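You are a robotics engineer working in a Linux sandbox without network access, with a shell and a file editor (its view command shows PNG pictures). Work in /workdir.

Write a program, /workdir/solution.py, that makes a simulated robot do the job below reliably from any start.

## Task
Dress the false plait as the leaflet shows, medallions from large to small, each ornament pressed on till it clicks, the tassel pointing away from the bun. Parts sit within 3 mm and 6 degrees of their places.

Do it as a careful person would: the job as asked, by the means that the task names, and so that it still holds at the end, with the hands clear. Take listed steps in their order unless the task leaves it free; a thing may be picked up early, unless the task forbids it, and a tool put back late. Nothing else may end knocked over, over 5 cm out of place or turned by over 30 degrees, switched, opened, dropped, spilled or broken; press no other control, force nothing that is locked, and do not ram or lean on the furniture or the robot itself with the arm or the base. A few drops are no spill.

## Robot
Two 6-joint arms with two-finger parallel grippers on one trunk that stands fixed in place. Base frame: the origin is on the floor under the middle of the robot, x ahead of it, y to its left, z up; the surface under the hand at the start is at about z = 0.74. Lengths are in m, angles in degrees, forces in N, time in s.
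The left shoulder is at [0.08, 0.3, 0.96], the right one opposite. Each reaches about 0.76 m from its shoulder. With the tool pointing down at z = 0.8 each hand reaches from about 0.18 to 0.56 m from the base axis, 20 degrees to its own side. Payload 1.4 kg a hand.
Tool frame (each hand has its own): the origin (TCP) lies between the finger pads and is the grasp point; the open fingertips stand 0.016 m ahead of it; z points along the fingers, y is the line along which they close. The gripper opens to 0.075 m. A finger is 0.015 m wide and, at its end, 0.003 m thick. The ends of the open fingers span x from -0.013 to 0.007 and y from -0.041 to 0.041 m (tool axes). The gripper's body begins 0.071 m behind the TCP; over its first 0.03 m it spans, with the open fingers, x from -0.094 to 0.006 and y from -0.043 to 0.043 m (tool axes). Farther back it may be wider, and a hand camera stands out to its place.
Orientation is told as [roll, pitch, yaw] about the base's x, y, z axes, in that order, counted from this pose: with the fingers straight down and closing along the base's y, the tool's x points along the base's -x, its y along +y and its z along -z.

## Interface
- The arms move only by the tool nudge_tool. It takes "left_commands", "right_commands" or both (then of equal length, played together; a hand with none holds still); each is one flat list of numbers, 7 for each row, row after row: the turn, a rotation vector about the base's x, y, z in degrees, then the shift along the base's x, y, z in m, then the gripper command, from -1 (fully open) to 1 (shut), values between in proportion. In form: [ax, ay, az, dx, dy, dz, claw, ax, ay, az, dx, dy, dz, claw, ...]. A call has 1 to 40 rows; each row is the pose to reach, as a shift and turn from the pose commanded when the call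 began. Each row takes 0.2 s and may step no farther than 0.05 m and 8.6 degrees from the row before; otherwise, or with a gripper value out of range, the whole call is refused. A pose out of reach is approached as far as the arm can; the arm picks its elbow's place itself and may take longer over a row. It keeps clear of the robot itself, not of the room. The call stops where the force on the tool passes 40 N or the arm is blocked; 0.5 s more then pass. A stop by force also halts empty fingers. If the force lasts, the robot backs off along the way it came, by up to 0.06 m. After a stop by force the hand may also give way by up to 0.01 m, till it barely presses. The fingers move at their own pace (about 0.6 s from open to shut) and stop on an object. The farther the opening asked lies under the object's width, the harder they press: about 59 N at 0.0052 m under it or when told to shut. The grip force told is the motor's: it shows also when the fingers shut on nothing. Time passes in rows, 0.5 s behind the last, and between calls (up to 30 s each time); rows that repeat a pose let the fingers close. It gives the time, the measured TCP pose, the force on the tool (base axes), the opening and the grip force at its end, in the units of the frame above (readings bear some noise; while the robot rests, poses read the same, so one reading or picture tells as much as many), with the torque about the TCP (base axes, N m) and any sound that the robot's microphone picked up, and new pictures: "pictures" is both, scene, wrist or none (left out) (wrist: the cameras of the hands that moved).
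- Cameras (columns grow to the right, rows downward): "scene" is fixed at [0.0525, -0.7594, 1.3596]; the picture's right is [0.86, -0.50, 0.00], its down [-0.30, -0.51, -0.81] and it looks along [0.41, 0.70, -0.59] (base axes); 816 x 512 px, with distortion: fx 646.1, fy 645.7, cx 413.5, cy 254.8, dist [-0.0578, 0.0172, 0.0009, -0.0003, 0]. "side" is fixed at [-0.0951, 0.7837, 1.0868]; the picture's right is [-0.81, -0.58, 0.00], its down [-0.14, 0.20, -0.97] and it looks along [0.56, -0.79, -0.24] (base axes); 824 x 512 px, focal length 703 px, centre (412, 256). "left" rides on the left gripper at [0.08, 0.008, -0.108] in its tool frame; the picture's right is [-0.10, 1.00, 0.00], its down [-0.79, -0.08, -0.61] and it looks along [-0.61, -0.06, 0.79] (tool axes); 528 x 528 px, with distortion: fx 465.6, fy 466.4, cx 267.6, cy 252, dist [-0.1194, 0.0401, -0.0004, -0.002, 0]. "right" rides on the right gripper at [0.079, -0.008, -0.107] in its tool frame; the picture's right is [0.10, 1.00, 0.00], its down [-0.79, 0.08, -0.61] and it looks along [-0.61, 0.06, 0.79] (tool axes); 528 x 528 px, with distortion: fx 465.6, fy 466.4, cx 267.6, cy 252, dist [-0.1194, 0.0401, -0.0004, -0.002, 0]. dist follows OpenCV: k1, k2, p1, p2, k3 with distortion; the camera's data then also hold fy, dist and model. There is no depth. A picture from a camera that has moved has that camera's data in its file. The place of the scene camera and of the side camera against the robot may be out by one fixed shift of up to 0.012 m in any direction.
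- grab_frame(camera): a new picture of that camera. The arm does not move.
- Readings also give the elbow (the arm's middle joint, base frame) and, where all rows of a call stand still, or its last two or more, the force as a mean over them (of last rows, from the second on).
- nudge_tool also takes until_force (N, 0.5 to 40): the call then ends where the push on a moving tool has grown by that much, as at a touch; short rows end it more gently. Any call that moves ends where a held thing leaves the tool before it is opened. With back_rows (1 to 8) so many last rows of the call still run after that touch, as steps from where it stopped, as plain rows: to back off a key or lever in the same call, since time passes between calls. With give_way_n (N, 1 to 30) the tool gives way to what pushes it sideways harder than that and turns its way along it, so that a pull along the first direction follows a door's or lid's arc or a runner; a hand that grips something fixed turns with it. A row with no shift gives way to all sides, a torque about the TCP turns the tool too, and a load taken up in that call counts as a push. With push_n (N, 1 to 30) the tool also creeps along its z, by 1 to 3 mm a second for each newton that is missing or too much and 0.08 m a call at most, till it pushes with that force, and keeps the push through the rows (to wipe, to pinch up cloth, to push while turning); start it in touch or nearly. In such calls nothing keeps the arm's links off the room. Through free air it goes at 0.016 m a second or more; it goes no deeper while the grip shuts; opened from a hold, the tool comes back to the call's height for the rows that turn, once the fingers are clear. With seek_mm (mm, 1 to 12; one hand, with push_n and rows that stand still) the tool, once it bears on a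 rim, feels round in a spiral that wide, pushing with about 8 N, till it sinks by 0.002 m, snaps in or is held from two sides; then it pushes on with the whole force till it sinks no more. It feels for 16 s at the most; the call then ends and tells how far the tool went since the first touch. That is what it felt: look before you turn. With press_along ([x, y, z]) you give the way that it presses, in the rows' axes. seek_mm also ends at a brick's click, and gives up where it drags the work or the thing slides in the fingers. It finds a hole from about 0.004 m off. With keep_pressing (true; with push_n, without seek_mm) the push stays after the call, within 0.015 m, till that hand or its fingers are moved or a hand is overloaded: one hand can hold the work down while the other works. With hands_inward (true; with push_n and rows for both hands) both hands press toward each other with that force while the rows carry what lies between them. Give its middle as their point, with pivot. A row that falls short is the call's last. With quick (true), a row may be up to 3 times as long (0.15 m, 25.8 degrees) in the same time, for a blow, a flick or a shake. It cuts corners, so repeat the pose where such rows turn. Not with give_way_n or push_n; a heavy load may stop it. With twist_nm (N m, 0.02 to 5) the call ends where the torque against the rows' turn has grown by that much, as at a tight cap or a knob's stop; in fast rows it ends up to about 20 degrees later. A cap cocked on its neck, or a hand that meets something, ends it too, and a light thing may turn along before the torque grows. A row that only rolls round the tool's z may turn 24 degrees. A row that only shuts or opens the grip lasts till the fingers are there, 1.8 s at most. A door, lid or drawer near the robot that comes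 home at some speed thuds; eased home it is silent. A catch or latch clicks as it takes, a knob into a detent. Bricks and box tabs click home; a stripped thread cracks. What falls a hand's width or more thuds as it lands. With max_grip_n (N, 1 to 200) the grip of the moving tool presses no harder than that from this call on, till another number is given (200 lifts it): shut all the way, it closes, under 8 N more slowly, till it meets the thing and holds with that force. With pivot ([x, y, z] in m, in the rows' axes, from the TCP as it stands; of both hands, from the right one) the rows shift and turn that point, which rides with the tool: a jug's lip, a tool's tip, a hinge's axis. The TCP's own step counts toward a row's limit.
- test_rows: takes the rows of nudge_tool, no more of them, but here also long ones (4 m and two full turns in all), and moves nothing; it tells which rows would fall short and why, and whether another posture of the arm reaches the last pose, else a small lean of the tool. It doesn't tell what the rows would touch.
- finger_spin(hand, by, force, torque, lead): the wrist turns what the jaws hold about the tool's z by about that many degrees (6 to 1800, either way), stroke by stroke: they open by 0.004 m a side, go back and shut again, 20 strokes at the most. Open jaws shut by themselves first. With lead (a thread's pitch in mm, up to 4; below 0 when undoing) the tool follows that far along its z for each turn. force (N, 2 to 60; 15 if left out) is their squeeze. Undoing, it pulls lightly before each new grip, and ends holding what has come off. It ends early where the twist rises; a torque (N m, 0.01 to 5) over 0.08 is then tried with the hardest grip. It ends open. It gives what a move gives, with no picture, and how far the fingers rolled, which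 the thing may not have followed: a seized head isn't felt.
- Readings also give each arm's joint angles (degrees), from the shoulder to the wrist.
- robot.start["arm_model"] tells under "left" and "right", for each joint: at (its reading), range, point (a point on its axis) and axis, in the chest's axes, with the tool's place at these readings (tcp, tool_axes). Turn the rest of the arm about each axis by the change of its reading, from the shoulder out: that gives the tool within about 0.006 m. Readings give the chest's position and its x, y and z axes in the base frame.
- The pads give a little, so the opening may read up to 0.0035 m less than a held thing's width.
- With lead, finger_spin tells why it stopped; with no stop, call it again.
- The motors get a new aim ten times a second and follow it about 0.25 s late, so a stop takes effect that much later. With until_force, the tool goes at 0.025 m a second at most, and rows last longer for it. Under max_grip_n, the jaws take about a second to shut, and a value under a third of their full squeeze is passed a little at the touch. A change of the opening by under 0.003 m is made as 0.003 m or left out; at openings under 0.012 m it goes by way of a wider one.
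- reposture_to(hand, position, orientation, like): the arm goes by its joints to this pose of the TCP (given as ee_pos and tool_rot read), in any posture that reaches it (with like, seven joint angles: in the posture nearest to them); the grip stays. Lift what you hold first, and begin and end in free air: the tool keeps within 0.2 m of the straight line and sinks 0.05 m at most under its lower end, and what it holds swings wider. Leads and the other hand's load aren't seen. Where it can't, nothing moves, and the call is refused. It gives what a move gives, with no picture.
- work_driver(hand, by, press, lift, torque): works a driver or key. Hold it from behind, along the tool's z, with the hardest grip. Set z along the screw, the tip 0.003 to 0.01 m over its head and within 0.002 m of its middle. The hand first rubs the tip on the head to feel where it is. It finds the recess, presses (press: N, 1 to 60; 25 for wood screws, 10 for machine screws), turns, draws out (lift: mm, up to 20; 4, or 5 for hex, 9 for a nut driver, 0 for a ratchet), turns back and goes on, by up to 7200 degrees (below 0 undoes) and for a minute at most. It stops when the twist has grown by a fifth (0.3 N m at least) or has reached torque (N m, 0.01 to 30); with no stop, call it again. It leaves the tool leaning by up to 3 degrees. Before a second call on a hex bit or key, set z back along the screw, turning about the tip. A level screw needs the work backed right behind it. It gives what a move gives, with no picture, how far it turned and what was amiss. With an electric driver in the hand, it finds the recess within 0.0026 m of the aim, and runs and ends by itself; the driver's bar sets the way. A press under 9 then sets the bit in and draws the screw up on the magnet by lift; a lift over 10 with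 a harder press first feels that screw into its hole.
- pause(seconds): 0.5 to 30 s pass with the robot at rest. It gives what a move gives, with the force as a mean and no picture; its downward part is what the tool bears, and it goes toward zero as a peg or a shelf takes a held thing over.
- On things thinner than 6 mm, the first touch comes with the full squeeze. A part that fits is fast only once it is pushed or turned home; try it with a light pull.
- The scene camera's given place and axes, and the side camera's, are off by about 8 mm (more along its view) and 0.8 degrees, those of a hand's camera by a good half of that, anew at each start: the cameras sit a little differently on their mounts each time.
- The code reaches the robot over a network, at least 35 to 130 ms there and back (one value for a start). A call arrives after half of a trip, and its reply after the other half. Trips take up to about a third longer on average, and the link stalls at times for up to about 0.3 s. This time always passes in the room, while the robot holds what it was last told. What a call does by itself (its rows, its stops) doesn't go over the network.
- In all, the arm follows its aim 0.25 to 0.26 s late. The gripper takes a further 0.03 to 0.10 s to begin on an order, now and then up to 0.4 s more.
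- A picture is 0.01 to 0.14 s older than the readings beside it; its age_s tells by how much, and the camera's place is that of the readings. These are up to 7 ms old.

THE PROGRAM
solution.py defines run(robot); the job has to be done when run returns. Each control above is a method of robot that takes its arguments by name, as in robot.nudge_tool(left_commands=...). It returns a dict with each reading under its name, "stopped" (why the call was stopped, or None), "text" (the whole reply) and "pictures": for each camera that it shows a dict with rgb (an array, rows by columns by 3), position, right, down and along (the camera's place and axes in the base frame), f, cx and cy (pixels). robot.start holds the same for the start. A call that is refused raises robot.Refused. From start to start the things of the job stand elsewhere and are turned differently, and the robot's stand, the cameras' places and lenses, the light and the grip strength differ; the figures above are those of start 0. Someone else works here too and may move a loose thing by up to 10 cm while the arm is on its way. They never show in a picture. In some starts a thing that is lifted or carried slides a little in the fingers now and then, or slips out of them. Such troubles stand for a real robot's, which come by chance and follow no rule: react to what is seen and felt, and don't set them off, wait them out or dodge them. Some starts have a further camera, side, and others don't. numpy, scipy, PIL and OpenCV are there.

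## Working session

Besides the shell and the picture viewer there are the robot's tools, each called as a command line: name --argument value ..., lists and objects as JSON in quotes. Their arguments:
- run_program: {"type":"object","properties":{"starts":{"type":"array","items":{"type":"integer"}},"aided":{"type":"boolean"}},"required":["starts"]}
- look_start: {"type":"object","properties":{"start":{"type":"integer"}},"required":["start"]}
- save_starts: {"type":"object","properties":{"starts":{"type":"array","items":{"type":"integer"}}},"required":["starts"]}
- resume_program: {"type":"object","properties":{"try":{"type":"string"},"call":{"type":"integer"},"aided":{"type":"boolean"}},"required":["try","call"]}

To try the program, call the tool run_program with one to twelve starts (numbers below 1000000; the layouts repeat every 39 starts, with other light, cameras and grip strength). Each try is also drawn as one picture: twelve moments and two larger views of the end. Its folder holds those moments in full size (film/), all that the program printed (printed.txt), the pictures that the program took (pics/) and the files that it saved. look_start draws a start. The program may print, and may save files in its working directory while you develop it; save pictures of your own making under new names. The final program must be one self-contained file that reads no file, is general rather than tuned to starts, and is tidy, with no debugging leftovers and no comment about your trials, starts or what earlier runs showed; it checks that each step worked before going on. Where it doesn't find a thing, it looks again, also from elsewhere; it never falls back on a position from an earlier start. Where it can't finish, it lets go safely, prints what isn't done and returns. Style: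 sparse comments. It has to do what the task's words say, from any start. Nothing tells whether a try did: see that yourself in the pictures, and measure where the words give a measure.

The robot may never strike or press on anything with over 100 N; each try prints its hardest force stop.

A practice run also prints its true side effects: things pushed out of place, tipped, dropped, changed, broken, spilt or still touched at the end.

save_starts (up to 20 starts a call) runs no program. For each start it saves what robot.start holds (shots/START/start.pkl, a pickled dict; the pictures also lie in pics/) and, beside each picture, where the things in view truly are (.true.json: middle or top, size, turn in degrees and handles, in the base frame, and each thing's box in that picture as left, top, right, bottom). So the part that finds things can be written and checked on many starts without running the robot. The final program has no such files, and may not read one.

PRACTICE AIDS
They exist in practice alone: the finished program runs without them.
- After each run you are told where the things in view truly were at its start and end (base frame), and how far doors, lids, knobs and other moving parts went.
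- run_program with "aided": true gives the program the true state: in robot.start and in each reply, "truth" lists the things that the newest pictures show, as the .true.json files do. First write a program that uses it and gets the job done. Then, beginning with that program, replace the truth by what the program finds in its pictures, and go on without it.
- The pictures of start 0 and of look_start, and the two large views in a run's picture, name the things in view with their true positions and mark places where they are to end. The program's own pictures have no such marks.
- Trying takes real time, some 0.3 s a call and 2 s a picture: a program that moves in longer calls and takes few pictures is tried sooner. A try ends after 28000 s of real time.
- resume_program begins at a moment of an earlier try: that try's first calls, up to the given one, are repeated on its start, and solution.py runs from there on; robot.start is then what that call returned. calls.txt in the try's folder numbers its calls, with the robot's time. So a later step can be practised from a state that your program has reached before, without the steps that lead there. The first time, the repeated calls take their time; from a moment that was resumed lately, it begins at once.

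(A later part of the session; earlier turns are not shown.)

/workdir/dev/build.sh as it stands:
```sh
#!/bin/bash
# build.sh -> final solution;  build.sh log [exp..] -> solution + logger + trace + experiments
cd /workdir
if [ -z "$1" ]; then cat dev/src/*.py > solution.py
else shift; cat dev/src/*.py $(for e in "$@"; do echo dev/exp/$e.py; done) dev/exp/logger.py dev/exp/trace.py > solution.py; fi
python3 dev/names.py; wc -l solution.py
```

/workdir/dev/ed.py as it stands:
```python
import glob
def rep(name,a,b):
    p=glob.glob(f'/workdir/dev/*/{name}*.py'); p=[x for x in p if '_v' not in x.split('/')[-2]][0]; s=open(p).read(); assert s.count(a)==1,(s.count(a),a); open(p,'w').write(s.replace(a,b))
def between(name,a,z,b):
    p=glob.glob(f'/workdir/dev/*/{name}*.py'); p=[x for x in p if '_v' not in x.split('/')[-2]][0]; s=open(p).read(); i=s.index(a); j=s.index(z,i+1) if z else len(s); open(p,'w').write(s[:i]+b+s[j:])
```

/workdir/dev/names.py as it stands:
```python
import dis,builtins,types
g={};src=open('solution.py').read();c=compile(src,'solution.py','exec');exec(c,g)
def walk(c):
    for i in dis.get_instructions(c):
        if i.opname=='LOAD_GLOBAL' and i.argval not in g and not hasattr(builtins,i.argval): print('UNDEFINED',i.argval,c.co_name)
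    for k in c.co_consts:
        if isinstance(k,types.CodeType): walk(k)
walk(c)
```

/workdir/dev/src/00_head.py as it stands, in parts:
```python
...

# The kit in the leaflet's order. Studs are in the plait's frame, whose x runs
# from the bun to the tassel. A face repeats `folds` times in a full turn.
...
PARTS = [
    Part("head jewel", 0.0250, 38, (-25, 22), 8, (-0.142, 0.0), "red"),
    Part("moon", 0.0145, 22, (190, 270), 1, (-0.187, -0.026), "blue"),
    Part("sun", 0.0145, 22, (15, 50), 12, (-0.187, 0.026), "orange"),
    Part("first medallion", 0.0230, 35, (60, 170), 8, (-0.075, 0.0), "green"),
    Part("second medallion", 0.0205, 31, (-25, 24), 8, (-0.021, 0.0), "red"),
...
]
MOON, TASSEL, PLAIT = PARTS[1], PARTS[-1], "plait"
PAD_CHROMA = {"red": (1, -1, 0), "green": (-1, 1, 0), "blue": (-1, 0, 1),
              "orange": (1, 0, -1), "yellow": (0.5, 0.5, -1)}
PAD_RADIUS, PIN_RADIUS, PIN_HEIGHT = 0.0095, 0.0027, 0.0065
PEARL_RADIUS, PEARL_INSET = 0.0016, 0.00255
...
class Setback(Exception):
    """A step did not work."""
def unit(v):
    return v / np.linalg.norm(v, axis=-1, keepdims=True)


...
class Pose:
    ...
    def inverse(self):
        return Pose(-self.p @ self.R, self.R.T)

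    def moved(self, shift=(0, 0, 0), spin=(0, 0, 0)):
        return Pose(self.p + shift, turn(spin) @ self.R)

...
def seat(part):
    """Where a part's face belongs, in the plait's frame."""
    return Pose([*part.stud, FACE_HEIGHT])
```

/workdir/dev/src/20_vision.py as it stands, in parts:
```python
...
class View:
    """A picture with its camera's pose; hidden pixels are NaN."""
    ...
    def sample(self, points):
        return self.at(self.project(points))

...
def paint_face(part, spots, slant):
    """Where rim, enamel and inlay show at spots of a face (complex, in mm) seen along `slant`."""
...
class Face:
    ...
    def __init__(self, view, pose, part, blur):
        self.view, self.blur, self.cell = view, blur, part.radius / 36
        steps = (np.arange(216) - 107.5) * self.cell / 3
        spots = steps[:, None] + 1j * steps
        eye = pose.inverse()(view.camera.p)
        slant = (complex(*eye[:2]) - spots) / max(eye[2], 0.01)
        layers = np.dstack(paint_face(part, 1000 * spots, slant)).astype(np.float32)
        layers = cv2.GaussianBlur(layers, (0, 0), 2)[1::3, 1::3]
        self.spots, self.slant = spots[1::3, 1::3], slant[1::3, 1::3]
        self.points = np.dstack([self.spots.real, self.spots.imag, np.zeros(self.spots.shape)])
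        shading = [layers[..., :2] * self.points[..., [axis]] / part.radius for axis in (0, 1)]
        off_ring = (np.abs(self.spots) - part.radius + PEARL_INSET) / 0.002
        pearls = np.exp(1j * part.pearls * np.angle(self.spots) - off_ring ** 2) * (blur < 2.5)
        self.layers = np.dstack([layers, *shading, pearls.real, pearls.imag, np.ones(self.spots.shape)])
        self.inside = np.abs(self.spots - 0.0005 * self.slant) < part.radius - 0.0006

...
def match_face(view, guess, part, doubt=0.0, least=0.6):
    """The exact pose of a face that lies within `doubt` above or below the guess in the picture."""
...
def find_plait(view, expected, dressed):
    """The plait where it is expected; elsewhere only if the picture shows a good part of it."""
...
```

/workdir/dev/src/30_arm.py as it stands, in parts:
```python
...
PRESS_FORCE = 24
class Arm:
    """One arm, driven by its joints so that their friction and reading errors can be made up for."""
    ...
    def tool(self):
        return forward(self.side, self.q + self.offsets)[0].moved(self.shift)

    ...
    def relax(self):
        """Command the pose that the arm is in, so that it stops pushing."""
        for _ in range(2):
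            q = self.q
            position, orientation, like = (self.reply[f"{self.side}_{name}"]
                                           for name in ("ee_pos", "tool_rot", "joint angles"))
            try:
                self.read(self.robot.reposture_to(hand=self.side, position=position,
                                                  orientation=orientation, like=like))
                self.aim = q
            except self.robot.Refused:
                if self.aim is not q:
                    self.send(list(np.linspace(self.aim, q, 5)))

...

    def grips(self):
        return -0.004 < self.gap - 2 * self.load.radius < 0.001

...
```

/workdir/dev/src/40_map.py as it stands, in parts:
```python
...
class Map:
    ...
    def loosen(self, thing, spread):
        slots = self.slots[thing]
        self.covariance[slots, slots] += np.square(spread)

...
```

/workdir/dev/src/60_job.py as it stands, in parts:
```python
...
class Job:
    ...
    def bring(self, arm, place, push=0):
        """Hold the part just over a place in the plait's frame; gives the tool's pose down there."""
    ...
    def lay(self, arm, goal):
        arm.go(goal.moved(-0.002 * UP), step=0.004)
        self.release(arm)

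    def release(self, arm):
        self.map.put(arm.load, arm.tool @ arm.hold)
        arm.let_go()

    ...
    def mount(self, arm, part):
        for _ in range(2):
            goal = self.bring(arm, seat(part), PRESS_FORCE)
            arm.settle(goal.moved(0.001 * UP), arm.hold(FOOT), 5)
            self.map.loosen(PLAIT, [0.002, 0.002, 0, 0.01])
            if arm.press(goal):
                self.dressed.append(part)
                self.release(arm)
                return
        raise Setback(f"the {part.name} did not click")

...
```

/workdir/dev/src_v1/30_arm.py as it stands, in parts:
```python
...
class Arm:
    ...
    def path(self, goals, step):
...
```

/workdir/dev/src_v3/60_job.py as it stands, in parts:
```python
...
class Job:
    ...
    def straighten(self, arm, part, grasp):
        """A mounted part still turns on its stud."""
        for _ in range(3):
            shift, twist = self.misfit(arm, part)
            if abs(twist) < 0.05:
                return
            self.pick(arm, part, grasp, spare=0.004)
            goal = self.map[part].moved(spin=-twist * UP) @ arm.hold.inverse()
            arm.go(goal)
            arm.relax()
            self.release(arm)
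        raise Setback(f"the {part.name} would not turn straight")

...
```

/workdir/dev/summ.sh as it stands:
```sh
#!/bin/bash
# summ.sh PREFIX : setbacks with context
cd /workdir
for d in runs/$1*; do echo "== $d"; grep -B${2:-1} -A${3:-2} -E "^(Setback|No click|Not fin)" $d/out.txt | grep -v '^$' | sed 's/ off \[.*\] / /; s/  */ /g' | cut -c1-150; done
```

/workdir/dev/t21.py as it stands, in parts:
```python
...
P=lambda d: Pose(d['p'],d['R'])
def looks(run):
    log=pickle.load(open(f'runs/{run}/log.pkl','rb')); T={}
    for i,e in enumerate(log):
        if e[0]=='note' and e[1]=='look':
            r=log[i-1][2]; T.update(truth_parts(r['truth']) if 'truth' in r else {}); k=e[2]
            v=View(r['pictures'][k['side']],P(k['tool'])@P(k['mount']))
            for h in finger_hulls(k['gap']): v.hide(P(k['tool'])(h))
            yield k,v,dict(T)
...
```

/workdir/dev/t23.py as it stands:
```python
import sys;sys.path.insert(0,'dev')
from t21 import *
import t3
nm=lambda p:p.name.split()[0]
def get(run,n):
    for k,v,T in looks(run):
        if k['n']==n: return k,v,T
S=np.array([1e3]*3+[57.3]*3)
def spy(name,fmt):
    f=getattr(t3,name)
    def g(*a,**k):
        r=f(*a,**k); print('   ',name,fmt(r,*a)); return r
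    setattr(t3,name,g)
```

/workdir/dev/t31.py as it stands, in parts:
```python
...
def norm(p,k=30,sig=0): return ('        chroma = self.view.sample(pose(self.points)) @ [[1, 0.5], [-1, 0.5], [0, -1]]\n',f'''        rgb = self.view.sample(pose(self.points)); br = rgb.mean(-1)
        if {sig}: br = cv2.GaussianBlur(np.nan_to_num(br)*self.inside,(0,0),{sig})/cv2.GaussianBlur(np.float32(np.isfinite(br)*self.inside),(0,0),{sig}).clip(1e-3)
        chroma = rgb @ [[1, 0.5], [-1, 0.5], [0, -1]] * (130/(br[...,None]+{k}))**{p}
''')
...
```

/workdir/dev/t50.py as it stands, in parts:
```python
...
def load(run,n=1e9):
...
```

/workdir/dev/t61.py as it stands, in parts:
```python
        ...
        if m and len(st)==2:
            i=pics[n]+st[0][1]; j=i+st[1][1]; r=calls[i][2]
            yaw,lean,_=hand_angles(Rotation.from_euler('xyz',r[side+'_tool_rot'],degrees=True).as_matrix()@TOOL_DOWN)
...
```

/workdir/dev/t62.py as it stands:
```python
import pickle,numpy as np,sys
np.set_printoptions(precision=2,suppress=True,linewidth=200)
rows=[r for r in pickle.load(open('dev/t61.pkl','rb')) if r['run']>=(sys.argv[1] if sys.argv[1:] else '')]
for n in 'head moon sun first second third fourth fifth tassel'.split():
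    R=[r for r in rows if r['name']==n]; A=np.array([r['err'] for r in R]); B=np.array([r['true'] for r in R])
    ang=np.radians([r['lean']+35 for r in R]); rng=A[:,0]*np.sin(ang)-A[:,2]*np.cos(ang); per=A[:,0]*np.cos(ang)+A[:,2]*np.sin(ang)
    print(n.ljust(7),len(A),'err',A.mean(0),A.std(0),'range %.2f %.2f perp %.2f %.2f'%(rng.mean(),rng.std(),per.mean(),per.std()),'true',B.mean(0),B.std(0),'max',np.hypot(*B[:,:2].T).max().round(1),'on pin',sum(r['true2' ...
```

```bash
cd /workdir; sed -i 's/r=calls\[i\]\[2\]/r=calls[pics[n]-1][2]/' dev/t61.py; python3 dev/t61.py; python3 dev/t62.py
```

```text
head    48 err [0.19 0.08 0.27] [1.27 0.81 0.55] range 0.04 1.24 perp 0.26 0.64 true [-0.57 -0.1   6.07] [1.37 0.92 1.11] max 5.0 on pin 0
moon    51 err [ 2.41  0.05 -1.2 ] [1.51 1.19 0.84] range 2.69 1.46 perp 0.32 0.85 true [-2.42 -0.13  7.63] [1.69 1.1  1.26] max 6.6 on pin 18
sun     48 err [-0.5   0.    0.93] [1.03 0.91 0.49] range -0.95 0.94 perp 0.44 0.65 true [0.33 0.08 5.64] [0.95 0.82 0.79] max 2.8 on pin 0
first   48 err [ 0.73 -0.31 -0.3 ] [0.79 0.68 0.62] range 0.78 0.82 perp 0.18 0.56 true [-0.87  0.28  6.85] [0.87 0.66 0.9 ] max 3.9 on pin 0
second  49 err [ 0.22 -0.17  0.41] [0.84 0.89 0.67] range -0.04 0.80 perp 0.43 0.75 true [-0.31  0.19  6.08] [0.9  0.92 1.44] max 2.5 on pin 0
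third   46 err [ 0.38  0.07 -0.34] [0.9  0.72 0.63] range 0.51 0.91 perp -0.09 0.61 true [-0.64  0.04  6.85] [1.03 0.81 0.94] max 3.2 on pin 1
fourth  46 err [ 0.14 -0.14  0.35] [0.79 0.9  0.64] range -0.10 0.82 perp 0.38 0.59 true [-0.31  0.17  6.35] [0.83 0.91 1.16] max 2.7 on pin 0
fifth   46 err [-0.17  0.11  0.59] [0.9  0.86 0.63] range -0.46 0.93 perp 0.39 0.60 true [ 0.06 -0.12  6.  ] [0.97 0.69 1.17] max 2.3 on pin 0
tassel  46 err [-1.39 -0.07  1.62] [0.71 1.05 0.65] range -2.10 0.70 perp 0.25 0.70 true [1.21 0.14 4.96] [0.77 1.13 0.84] max 3.3 on pin 4
```

```bash
cd /workdir; sed -n 12,20p dev/t21.py | cut -c1-200; cat > dev/t63.py <<'EOF'
# collect close pick views per part with fitted pose
import sys;sys.path.insert(0,'dev')
from t23 import *
out=[]
for d in sorted(glob.glob('runs/02[67]_*')):
    prev=None
    for k,v,T in looks(d[5:]):
        if k['by']=='pick' and prev=='pick' and k['dressed']<9:
            p=PARTS[k['dressed']]
            s=match_face(v,P(k['map'][nm(p)]),p,doubt=.004)
            if s: out.append((d[5:],k['n'],k['dressed'],dict(vars(v),camera=vars(v.camera),rgb=v.rgb.astype(np.float16)),vars(s.pose)))
        prev=k['by']
pickle.dump(out,open('dev/t63.pkl','wb')); print(len(out))
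EOF
python3 dev/t63.py; cat > dev/t64.py <<'EOF'
import sys;sys.path.insert(0,'dev')
from t23 import *
def data(i):
    for run,n,d,vd,pose in pickle.load(open('dev/t63.pkl','rb')):
        if d==i:
            v=View.__new__(View); vars(v).update(vd); v.camera=P(vd['camera']); v.rgb=v.rgb.astype(np.float32); yield run,v,P(pose)
if __name__=='__main__':
    rows=[]
    for i in (1,8,2):
        p=PARTS[i]; ims=[]
        for run,v,pose in list(data(i))[::4][:5]:
            st=(np.arange(300)-149.5)*.11e-3; sp=st[:,None]+1j*st
            im=np.nan_to_num(v.sample(pose(np.dstack([sp.real,sp.imag,0*sp.real])))).astype(np.uint8)
            eye=pose.inverse()(v.camera.p); L=paint_face(p,1000*sp,(complex(*eye[:2])-sp)/eye[2])
            for l in L[1:]:
                cs,_=cv2.findContours((l>.5).astype(np.uint8),cv2.RETR_LIST,cv2.CHAIN_APPROX_NONE); cv2.drawContours(im,cs,-1,(0,255,0),1)
            ims.append(im[...,::-1])
        rows.append(np.hstack(ims))
    cv2.imwrite('dev/a.png',np.vstack(rows))
EOF
python3 dev/t64.py
```

```text
            for h in finger_hulls(k['gap']): v.hide(P(k['tool'])(h))
            yield k,v,dict(T)
def held(run):
    last=None
    for k,v,T in looks(run):
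        if k['by']=='bring' and k['hold']:
            if last!='bring': pre=P(k['hold'])
            yield k,v,T,PARTS[k['dressed']],pre
        last=k['by']
261
```

View /workdir/dev/a.png

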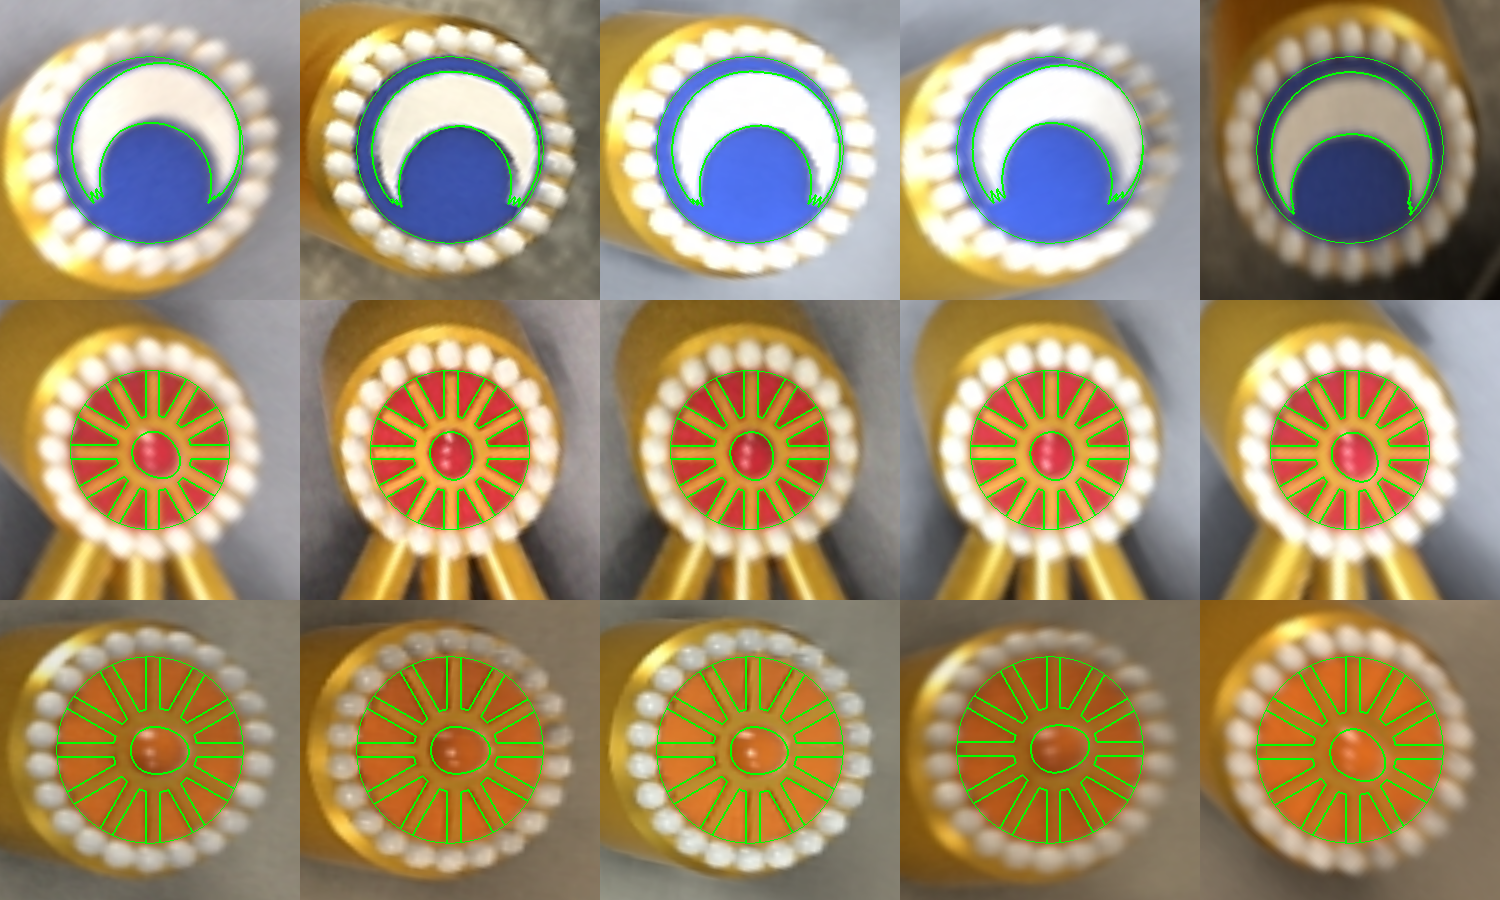

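```bash
cd /workdir; cat > dev/t65.py <<'EOF'
# collect views of seated parts with the plait fitted from pads and felt only
import sys;sys.path.insert(0,'dev')
from t23 import *
out=[]
for d in sorted(glob.glob('runs/02[567]_*')):
    for k,v,T in looks(d[5:]):
        if k['by']=='misfits' and k['dressed']>0:
            i=k['dressed']-1; p=PARTS[i]
            pl=find_plait(v,P(k['map']['plait']),PARTS[:i+1])
            if not pl: continue
            s=match_face(v,pl.pose@seat(p),p,doubt=.004)
            if s and (not out or out[-1][0:3:2]!=(d[5:],i)): out.append((d[5:],k['n'],i,dict(vars(v),camera=vars(v.camera),rgb=v.rgb.astype(np.float16)),vars(s.pose),vars(pl.pose@seat(p))))
pickle.dump(out,open('dev/t65.pkl','wb')); print(len(out))
for i,p in enumerate(PARTS):
    A=[]
    for run,n,j,vd,a,b in out:
        if j==i:
            c=vd['camera']['p']; ra,rb=np.linalg.norm(a['p']-c),np.linalg.norm(b['p']-c); A.append([rb*1e3,(ra-rb)*1e3,100*(ra/rb-1)])
    print(nm(p),len(A),np.median(A,0),np.std(A,0))
EOF
time python3 dev/t65.py
```

```text
316
head 36 [171.46  -0.28  -0.17] [6.76 0.27 0.16]
moon 36 [168.55   1.57   0.96] [6.5  0.67 0.38]
sun 36 [175.67  -0.87  -0.49] [5.61 0.51 0.29]
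first 36 [172.76   0.59   0.35] [5.45 0.46 0.26]
second 36 [172.09  -0.33  -0.19] [5.72 0.48 0.28]
third 34 [172.29  -0.06  -0.03] [5.78 0.53 0.31]
fourth 34 [172.04  -0.48  -0.27] [6.67 0.32 0.19]
fifth 34 [173.39  -0.44  -0.25] [6.73 0.46 0.27]
tassel 34 [178.47  -1.53  -0.85] [5.6  0.42 0.24]
real	3m38.818s
user	5m0.730s
sys	0m3.523s
```

```bash
cd /workdir/dev; cat > /tmp/e.py <<'EOF'
import sys,glob; sys.path.insert(0,'/workdir/dev')
from ed import *
between('00','# The kit in','MOON, TASSEL','''# The kit in the leaflet's order. Studs are in the plait's frame, whose x runs from the bun to the tassel.
# A face repeats `folds` times in a full turn, and looks `bloom` times its size as its colours bleed.
Part = namedtuple("Part", "name radius pearls hues folds bloom stud pad")
PARTS = [
    Part("head jewel", 0.0250, 38, (-25, 22), 8, 1.0, (-0.142, 0.0), "red"),
    Part("moon", 0.0145, 22, (190, 270), 1, 0.987, (-0.187, -0.026), "blue"),
    Part("sun", 0.0145, 22, (15, 50), 12, 1.005, (-0.187, 0.026), "orange"),
    Part("first medallion", 0.0230, 35, (60, 170), 8, 0.996, (-0.075, 0.0), "green"),
    Part("second medallion", 0.0205, 31, (-25, 24), 8, 1.0, (-0.021, 0.0), "red"),
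    Part("third medallion", 0.0180, 27, (60, 170), 8, 0.998, (0.028, 0.0), "green"),
    Part("fourth medallion", 0.0155, 23, (-25, 21), 8, 1.0, (0.072, 0.0), "red"),
    Part("fifth medallion", 0.0130, 20, (38, 170), 12, 1.002, (0.111, 0.0), "green"),
    Part("tassel", 0.0130, 20, (-25, 33), 1, 1.01, (0.148, 0.0), "yellow"),
]
''')
rep('00','0.0027, 0.0065','0.0027, 0.005')
rep('20','paint_face(part, 1000 * spots, slant)','paint_face(part, 1000 * spots / part.bloom, slant)')
rep('30','''    def grips(self):
''','''    def feel_range(self, goal):
        """The height at which the part stands on its pin tells how far its range was misjudged."""
        short = PIN_HEIGHT - (self.tool(self.hold.p) - goal(self.hold.p))[2]
        ray = unit(self.hold.p - self.mount.p)
        rise = self.tool.R[2] @ ray
        if abs(short) < 0.0037:
            self.hold = self.hold.moved(ray * short * rise / (rise ** 2 + 0.15))

    def grips(self):
''')
rep('60','''                self.release(arm)
                return
        raise Setback(f"the {part.name} did not click")''','''                self.release(arm)
                return
            arm.feel_range(goal)
        raise Setback(f"the {part.name} did not click")''')
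rep('60','''        for _ in range(2):
            goal = self.bring(arm, seat(part), PRESS_FORCE)''','''        for _ in range(3):
            goal = self.bring(arm, seat(part), PRESS_FORCE)''')
EOF
python3 /tmp/e.py; cat > exp/e11.py <<'EOF'

# ---- experiment: misjudge the range of the held part
_take11 = Arm.take
def _t11(arm, part, pose):
    _take11(arm, part, pose)
    if PARTS.index(part) not in (1, 8):
        arm.hold = arm.hold.moved(unit(arm.hold.p - arm.mount.p) * 0.0055 * (1 if PARTS.index(part) % 2 else -1))
Arm.take = _t11
EOF
cd ..; dev/build.sh log e11
```

```text
1457 solution.py
```

run_program --starts '[393,425,426,428]' --aided true

```text
start 393: the program ran to its end; ended at 763 s after 455 calls; force stops 0; side effects: none; picture: runs/028_start393/film.png
truly, at the start (base frame, m): false plait middle [0.45, -0.147, 0.759], turned -89.0 degrees; large head jewel middle [0.49, -0.545, 0.75], turned -92.0 degrees; sun ornament middle [0.423, 0.145, 0.75], turned -78.0 degrees; moon ornament middle [0.405, -0.458, 0.75], turned -92.0 degrees; large medallion middle [0.491, 0.248, 0.75], turned -78.0 degrees; large medallion middle [0.509, 0.165, 0.75], turned -78.0 degrees; medium medallion middle [0.497, -0.461, 0.75], turned -92.0 degrees; small medallion middle [0.405, 0.234, 0.75], turned -78.0 degrees; small medallion middle [0.455, 0.198, 0.75], turned -78.0 degrees; plait tassel middle [0.41, -0.536, 0.754], turned -92.0 degrees; folded uniform t-shirt middle [0.24, 0.505, 0.771], turned -89.0 degrees; folded uniform t-shirt middle [0.243, 0.509, 0.75], turned -91.0 degrees; plait leaflet middle [0.639, -0.172, 0.873], turned -91.0 degrees; jewellery tray middle [0.458, 0.199, 0.745], turned -78.0 degrees
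truly, at the end (base frame, m): false plait middle [0.45, -0.147, 0.759], turned -89.0 degrees; large head jewel middle [0.448, -0.005, 0.779], turned -89.0 degrees; sun ornament middle [0.473, 0.04, 0.779], turned -89.0 degrees; moon ornament middle [0.421, 0.04, 0.779], turned -89.0 degrees; large medallion middle [0.449, -0.072, 0.779], turned -89.0 degrees; large medallion middle [0.45, -0.126, 0.779], turned -89.0 degrees; medium medallion middle [0.45, -0.175, 0.779], turned -89.0 degrees; small medallion middle [0.451, -0.219, 0.779], turned -89.0 degrees; small medallion middle [0.451, -0.258, 0.779], turned -89.0 degrees; plait tassel middle [0.452, -0.316, 0.782], turned -89.0 degrees; folded uniform t-shirt middle [0.24, 0.505, 0.771], turned -89.0 degrees; folded uniform t-shirt middle [0.243, 0.509, 0.75], turned -91.0 degrees; jewellery tray middle [0.451, -0.504, 0.745], turned -92.0 degrees; jewellery tray middle [0.458, 0.199, 0.745], turned -78.0 degrees; plait leaflet middle [0.639, -0.172, 0.873], turned -91.0 degrees; drinking spout middle [0.218, -0.73, 0.755], turned 90.0 degrees
No click [1.5 0.8 7.8] False 8
Setback c89 the moon has moved
No click [ 0.1 -0.5  1.7] False 8
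No click [0.3 1.2 1.4] False 8
No click [ 0.4 -0.1  2.3] False 8

start 425: the program ran to its end; ended at 1013 s after 605 calls; force stops 0; side effects: none; picture: runs/028_start425/film.png
truly, at the start (base frame, m): false plait middle [0.426, -0.008, 0.759], turned -94.0 degrees; large head jewel middle [0.591, -0.394, 0.75], turned -86.0 degrees; sun ornament middle [0.512, 0.318, 0.75], turned -101.0 degrees; moon ornament middle [0.498, -0.316, 0.75], turned -86.0 degrees; large medallion middle [0.613, 0.387, 0.75], turned -101.0 degrees; large medallion middle [0.598, 0.303, 0.75], turned -101.0 degrees; medium medallion middle [0.589, -0.309, 0.75], turned -86.0 degrees; small medallion middle [0.529, 0.406, 0.75], turned -101.0 degrees; small medallion middle [0.561, 0.354, 0.75], turned -101.0 degrees; plait tassel middle [0.511, -0.393, 0.754], turned -86.0 degrees; folded uniform t-shirt middle [0.24, 0.655, 0.771], turned -89.0 degrees; folded uniform t-shirt middle [0.243, 0.659, 0.75], turned -91.0 degrees; drinking spout middle [0.218, -0.58, 0.755], turned 90.0 degrees; school bottle middle [0.368, -0.63, 0.813], turned -90.0 degrees; screw lid middle [0.273, -0.645, 0.761], turned 90.0 degrees; jewellery tray middle [0.548, -0.357, 0.745], turned -86.0 degrees
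truly, at the end (base frame, m): false plait middle [0.427, -0.008, 0.759], turned -94.0 degrees; large head jewel middle [0.437, 0.134, 0.779], turned -94.0 degrees; sun ornament middle [0.466, 0.177, 0.779], turned -93.0 degrees; moon ornament middle [0.415, 0.181, 0.779], turned -93.0 degrees; large medallion middle [0.433, 0.067, 0.779], turned -94.0 degrees; large medallion middle [0.429, 0.013, 0.779], turned -94.0 degrees; medium medallion middle [0.425, -0.036, 0.779], turned -94.0 degrees; small medallion middle [0.422, -0.08, 0.779], turned -94.0 degrees; small medallion middle [0.419, -0.118, 0.779], turned -94.0 degrees; plait tassel middle [0.415, -0.176, 0.782], turned -95.0 degrees; drinking spout middle [0.218, -0.58, 0.755], turned 90.0 degrees; school bottle middle [0.368, -0.63, 0.813], turned -90.0 degrees; jewellery tray middle [0.548, -0.357, 0.745], turned -86.0 degrees; screw lid middle [0.273, -0.645, 0.761], turned 90.0 degrees; folded uniform t-shirt middle [0.24, 0.655, 0.771], turned -89.0 degrees; jewellery tray middle [0.564, 0.354, 0.745], turned -101.0 degrees
No click [-0.1  1.7  7.5] False 7
No click [4.2 0.4 2.7] False 8
Setback c163 the sun is held too near its edge
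No click [ 0.8 -0.8  2.8] False 8
No click [ 2.9 -0.8  3.4] False 8
Setback c296 the second medallion is held too near its edge
No click [ 3.7 -0.7  1.8] False 8
Setback c408 the fourth medallion is held too near its edge
No click [ 3.5 -1.9  1.8] False 8
Setback c453 the fourth medallion is held too near its edge
No click [ 0.6 -0.7  7.7] False 8
No click [ 0.5 -1.3  3. ] False 8

start 426: the program ran to its end; ended at 706 s after 420 calls; force stops 0; side effects: none; picture: runs/028_start426/film.png
truly, at the start (base frame, m): false plait middle [0.493, -0.063, 0.759], turned -86.0 degrees; large head jewel middle [0.523, -0.466, 0.75], turned -95.0 degrees; sun ornament middle [0.533, 0.267, 0.75], turned -92.0 degrees; moon ornament middle [0.444, -0.373, 0.75], turned -95.0 degrees; large medallion middle [0.623, 0.351, 0.75], turned -92.0 degrees; large medallion middle [0.621, 0.266, 0.75], turned -92.0 degrees; medium medallion middle [0.535, -0.381, 0.75], turned -95.0 degrees; small medallion middle [0.536, 0.357, 0.75], turned -92.0 degrees; small medallion middle [0.576, 0.311, 0.75], turned -92.0 degrees; plait tassel middle [0.444, -0.451, 0.754], turned -95.0 degrees; folded uniform t-shirt middle [0.29, 0.605, 0.771], turned -89.0 degrees; folded uniform t-shirt middle [0.293, 0.609, 0.75], turned -91.0 degrees; drinking spout middle [0.268, -0.63, 0.755], turned 90.0 degrees; jewellery tray middle [0.486, -0.422, 0.745], turned -95.0 degrees; school bottle middle [0.418, -0.68, 0.813], turned -90.0 degrees; screw lid middle [0.323, -0.695, 0.761], turned 90.0 degrees
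truly, at the end (base frame, m): false plait middle [0.494, -0.063, 0.759], turned -86.0 degrees; large head jewel middle [0.484, 0.078, 0.779], turned -85.0 degrees; sun ornament middle [0.507, 0.125, 0.779], turned -87.0 degrees; moon ornament middle [0.455, 0.121, 0.779], turned -86.0 degrees; large medallion middle [0.489, 0.011, 0.779], turned -86.0 degrees; large medallion middle [0.492, -0.042, 0.779], turned -87.0 degrees; medium medallion middle [0.496, -0.091, 0.779], turned -86.0 degrees; small medallion middle [0.499, -0.135, 0.779], turned -86.0 degrees; small medallion middle [0.501, -0.174, 0.779], turned -86.0 degrees; plait tassel middle [0.505, -0.232, 0.782], turned -86.0 degrees; jewellery tray middle [0.486, -0.422, 0.745], turned -95.0 degrees; folded uniform t-shirt middle [0.29, 0.605, 0.771], turned -89.0 degrees; folded uniform t-shirt middle [0.293, 0.609, 0.75], turned -91.0 degrees; jewellery tray middle [0.579, 0.311, 0.745], turned -92.0 degrees; school bottle middle [0.418, -0.68, 0.813], turned -90.0 degrees; screw lid middle [0.323, -0.695, 0.761], turned 90.0 degrees
No click [ 1.1 -0.8  8.3] False 8

start 428: the program ran to its end; ended at 657 s after 425 calls; force stops 1, the hardest at 40 N; side effects: none; picture: runs/028_start428/film.png
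truly, at the start (base frame, m): false plait middle [0.413, -0.047, 0.759], turned -95.0 degrees; large head jewel middle [0.456, -0.427, 0.75], turned -91.0 degrees; sun ornament middle [0.421, 0.261, 0.75], turned -80.0 degrees; moon ornament middle [0.37, -0.34, 0.75], turned -91.0 degrees; large medallion middle [0.492, 0.361, 0.75], turned -80.0 degrees; large medallion middle [0.508, 0.278, 0.75], turned -80.0 degrees; medium medallion middle [0.462, -0.342, 0.75], turned -91.0 degrees; small medallion middle [0.406, 0.35, 0.75], turned -80.0 degrees; small medallion middle [0.455, 0.312, 0.75], turned -80.0 degrees; plait tassel middle [0.376, -0.418, 0.754], turned -91.0 degrees; jewellery tray middle [0.416, -0.386, 0.745], turned -91.0 degrees; jewellery tray middle [0.458, 0.313, 0.745], turned -80.0 degrees; drinking spout middle [0.218, -0.63, 0.755], turned 90.0 degrees; school bottle middle [0.368, -0.68, 0.813], turned -90.0 degrees; screw lid middle [0.273, -0.695, 0.761], turned 90.0 degrees; dust cap middle [0.168, -0.705, 0.764], turned 90.0 degrees
truly, at the end (base frame, m): false plait middle [0.413, -0.047, 0.759], turned -95.0 degrees; large head jewel middle [0.427, 0.094, 0.779], turned -95.0 degrees; sun ornament middle [0.457, 0.137, 0.779], turned -66.0 degrees; moon ornament middle [0.405, 0.142, 0.779], turned -96.0 degrees; large medallion middle [0.42, 0.028, 0.779], turned -96.0 degrees; large medallion middle [0.415, -0.026, 0.779], turned -95.0 degrees; medium medallion middle [0.411, -0.075, 0.779], turned -95.0 degrees; small medallion middle [0.406, -0.119, 0.779], turned -96.0 degrees; small medallion middle [0.403, -0.157, 0.779], turned -65.0 degrees; plait tassel middle [0.397, -0.215, 0.782], turned -95.0 degrees; jewellery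 tray middle [0.416, -0.386, 0.745], turned -91.0 degrees; jewellery tray middle [0.458, 0.313, 0.745], turned -80.0 degrees; folded uniform t-shirt middle [0.24, 0.605, 0.771], turned -89.0 degrees; folded uniform t-shirt middle [0.243, 0.609, 0.75], turned -91.0 degrees; drinking spout middle [0.218, -0.63, 0.755], turned 90.0 degrees; school bottle middle [0.368, -0.68, 0.813], turned -90.0 degrees
No click [ 0.8 -0.1  2.3] False 8
No click [ 1.4 -1.5  9.4] False 8
No click [ 1.5 -2.2  8.7] False 8
No click [ 0.5 -0.4  4.1] False 8
```

```bash
cd /workdir; dev/build.sh > /dev/null; dev/summ.sh 028_start425 4 1 | cut -c1-110 | head -70; grep -B6 -A3 '!' runs/028_start428/out.txt | sed 's/ off \[.*\] / /; s/  */ /g' | cut -c1-170
```

```text
== runs/028_start425
 see plait 32.00 jump [ 0.1 0.4 -0.7 0.3 -0. 0. ] res [-0.1 0.1 0.1] 
 settle [-0.5 -1.5 2.9] -> [ 0.2 -0.1 1.1] 2
 settle [ 0.2 -0.1 6.6] -> [-0.2 1.1 6.7] 5
 ! stopped in row 3 (right hand): the arm was blocked; the commanded pose is now the measured one
No click [-0.1 1.7 7.5] False 7
#13 held change [ 0.2 0.1 -0. -0.4 0.9 0. ] pinch in part [-0.5 0.8 -2.9] gap -1.4
--
#34 held change [ 0.2 0. -0.1 -0.1 -0.1 -0.1] pinch in part [-1. 3.8 -5.7] gap -1.6
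 see plait 33.00 jump [-0.4 0.4 0.7 -0.3 -0.1 -0.4] res [-0.3 0.1 0.3] 
 settle [-1.5 1.3 3.4] -> [ 1.4 -0. 1.8] 8
 settle [ 1.4 -0. 7.3] -> [1.7 0.7 7.2] 5
No click [4.2 0.4 2.7] False 8
#35
Setback c163 the sun is held too near its edge
plan sun call 167 left [-41. 20. 0.] None
--
#46 held change [-0.2 0. 0.1 0. -0. 0.1] pinch in part [-0.5 -4.1 -0.9] gap -1.2
 see plait 33.00 jump [-0.8 -0.1 0.4 -0.4 -0.4 -0.6] res [-0.1 -0.4 0.2] 
 settle [-1.2 1.9 2.6] -> [0.4 0.8 0.7] 3
 settle [0.4 0.8 6.2] -> [ 0.3 -0.9 2.2] 5
No click [ 0.8 -0.8 2.8] False 8
#47 held change [-0.1 0. 0.1 -0.1 -0.8 0. ] pinch in part [-0.3 -1.6 -2.2] gap -1.2
--
#55 held change [ 0.3 -0. -0.2 -0. 0.1 -0. ] pinch in part [-0. 3.5 -7. ] gap -1.1
 see plait 37.00 jump [ 0.2 -0. 0.3 -0.3 1. -0.1] res [-0.4 -0.1 0. ] 
 settle [-0.9 1.8 1.8] -> [0.9 0.5 1.4] 8
 settle [0.9 0.5 6.9] -> [ 1. -0. 6.9] 5
No click [ 2.9 -0.8 3.4] False 8
#56 held change [-0.2 0.4 0.5 0.1 6.4 0.3] pinch in part [ 0.4 6.5 -7.8] gap -1.1
 see plait 89.00 jump [ 1.1 1.2 0.3 -0.2 0.1 -0. ] res [-0.1 -0.2 -0.1] 
#57
Setback c296 the second medallion is held too near its edge
plan second call 300 left [-71. 33. -0.] None
--
#74 held change [ 0.2 0. -0.2 -0. 0.1 -0. ] pinch in part [-0.9 4. -6.3] gap -1.7
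 see plait 63.00 jump [-0.2 -0.4 -0.1 -0.2 0.3 -0.2] res [ 0. -0.1 -0.1] 
 settle [0.5 1. 3.8] -> [1.8 0.4 1.6] 8
 settle [1.8 0.4 7.1] -> [1.9 0.3 7.3] 5
No click [ 3.7 -0.7 1.8] False 8
#75
Setback c408 the fourth medallion is held too near its edge
plan fourth call 412 left [-26. 20. -0.] None
--
#80 held change [ 0.2 -0.1 -0.1 -0. 0.1 -0.1] pinch in part [ 1.2 4.2 -6.2] gap -1.7
 see plait 78.00 jump [ 0.2 -0.1 -0.1 -0.1 0. -0. ] res [-0.1 -0. 0. ] 
 settle [-0.5 1.7 2.6] -> [1.5 0.1 2.2] 8
 settle [1.5 0.1 7.7] -> [ 1.4 -0.4 7.7] 5
No click [ 3.5 -1.9 1.8] False 8
#81
Setback c453 the fourth medallion is held too near its edge
plan fourth call 457 left [23. 20. -0.] None
--
#86 held change [ 0.1 0.1 -0.1 0.1 0.1 0.2] pinch in part [-1.9 3.5 -5.5] gap -1.4
 see plait 71.00 jump [ 0.3 0.4 -0.3 -0. -0.1 0.3] res [-0.1 -0. 0.2] 
 settle [-0.5 2. 2. ] -> [ 0.2 -0.8 1.4] 8
 settle [ 0.2 -0.8 6.9] -> [ 0.7 -0.6 6.9] 5
No click [ 0.6 -0.7 7.7] False 8
#87 held change [ 0.1 0. 0.1 -0.6 1.2 -0.1] pinch in part [-0.8 1.1 -3.6] gap -1.4
--
 see plait 73.00 jump [-0.3 -0.3 0.1 -0.1 -0. 0.1] res [ 0. -0. -0.1] 
 settle [-1. 1.1 2.5] -> [-0.8 -0.3 0.3] 2
 settle [-0.8 -0.3 5.8] -> [ 0.4 -1.5 1.9] 5
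 ! stopped in row 3 (left hand): the arm was blocked; the commanded pose is now the measured one
No click [ 0.5 -1.3 3. ] False 8
#96 held change [-0.1 0.1 0.1 -0.9 -0.7 0.1] pinch in part [-2. -1.5 -3.1] gap -1.7
#43 held change [ 0.1 -0.3 -0.2 0. 0.1 -0.1] pinch in part [ 2.6 1.3 -5.9] gap -1.2
 see plait 85.00 jump [ 0.9 0.7 0. -0.1 0. 0.1] res [-0.1 -0.1 -0. ] 
#44 held change [ 0.1 -0.2 -0.2 -0. -0.1 0. ] pinch in part [ 2.4 1.2 -5.7] gap -1.2
 see plait 80.00 jump [-0.8 -0.8 0. -0.1 -0.1 -0.1] res [0.1 0. 0. ] 
 settle [-0.5 -0.5 5.7] -> [0.7 0.5 1.7] 8
 settle [0.7 0.5 7.2] -> [0.9 0.3 7.3] 5
 ! stopped in row 3 (left hand): the force on the tool passed its limit at 40 N (the readings are from after the stop); the commanded pose is now the measured one
 press [-0.1 2.8 3.5] True 5
#45 see plait 141.00 jump [-0.1 -0.7 0.3 -0.1 0. -0. ] res [-0. -0.1 -0.1] 
 see second 0.97 jump [-0.3 -2.3 -2.1 0. -0.1 -0. ] res [-0. -0. -0.] 
--
#55 held change [ 0.2 -0.2 -0.2 -0.1 0. -0. ] pinch in part [ 2.1 3. -6.8] gap -1.1
 see plait 104.00 jump [-0.4 -0.3 0.2 -0. 0.2 -0. ] res [-0.1 -0. -0.1] 
#56 held change [ 0.2 -0.2 -0.2 -0.1 0.1 -0.1] pinch in part [ 1.9 2.8 -6.6] gap -1.1
 see plait 75.00 jump [ 0.3 -0. -0.2 -0.1 0.2 -0. ] res [-0.1 0. 0.1] 
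 settle [-1.8 0.5 3.1] -> [ 2.1 -0.4 2.1] 8
 settle [ 2.1 -0.4 7.6] -> [ 0.4 -2.2 8. ] 5
 ! stopped in row 3 (left hand): the arm was blocked; the commanded pose is now the measured one
No click [ 1.5 -2.2 8.7] False 8
#57 held change [ 0.1 -0.1 0. 0.8 1. 0.1] pinch in part [-0.3 -0.3 -4.2] gap -1.1
 see plait 117.00 jump [-0.7 0.3 0.3 0.1 0. 0.1] res [ 0.1 -0. -0.2] 
--
#64 held change [-0.2 0.1 0.1 -0.1 0. -0. ] pinch in part [-3.1 -4.3 -1.5] gap -1.2
 see plait 97.00 jump [-0.1 0.1 -0.1 0. 0.1 0. ] res [-0. 0. -0.] 
#65 held change [-0.1 0.1 0.1 0. 0. -0. ] pinch in part [-3. -4.2 -1.6] gap -1.2
 see plait 58.00 jump [-0.8 -0.3 0.1 -0.1 -0. -0. ] res [ 0.1 -0.1 -0.1] 
 settle [-1.9 1.7 3.2] -> [0.6 0.4 1.1] 2
 settle [0.6 0.4 6.6] -> [-0.8 -0.8 3.3] 5
 ! stopped in row 1 (left hand): the arm was blocked; the commanded pose is now the measured one
No click [ 0.5 -0.4 4.1] False 8
#66 held change [-0.1 0.1 0.1 -0.3 -0.5 -0.1] pinch in part [-2.3 -3.2 -2.2] gap -1.2
 see plait 115.00 jump [ 0.8 1. 0.9 -0. 0.1 0.2] res [ 0.2 -0.2 -0.4] 
```

```bash
cd /workdir/dev; cat > /tmp/e.py <<'EOF'
import sys,glob; sys.path.insert(0,'/workdir/dev')
from ed import *
between('30','    def feel_range','    def grips','''    def correct_range(self, height):
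        """The height at which the part seemed to stand on its pin tells how far its range was misjudged."""
        ray = unit(self.hold.p - self.mount.p)
        rise, short = self.tool.R[2] @ ray, PIN_HEIGHT - height
        if abs(short) < 0.004:
            self.hold = self.hold.moved(ray * short * rise / (rise ** 2 + 0.15))

''')
rep('60','''            self.map.loosen(PLAIT, [0.002, 0.002, 0, 0.01])
''','''            height = (arm.tool(arm.hold.p) - goal(arm.hold.p))[2]
            self.map.loosen(PLAIT, [0.002, 0.002, 0, 0.01])
''')
rep('60','arm.feel_range(goal)','arm.correct_range(height)')
EOF
python3 /tmp/e.py; cd ..; dev/build.sh log
```

```text
1449 solution.py
```

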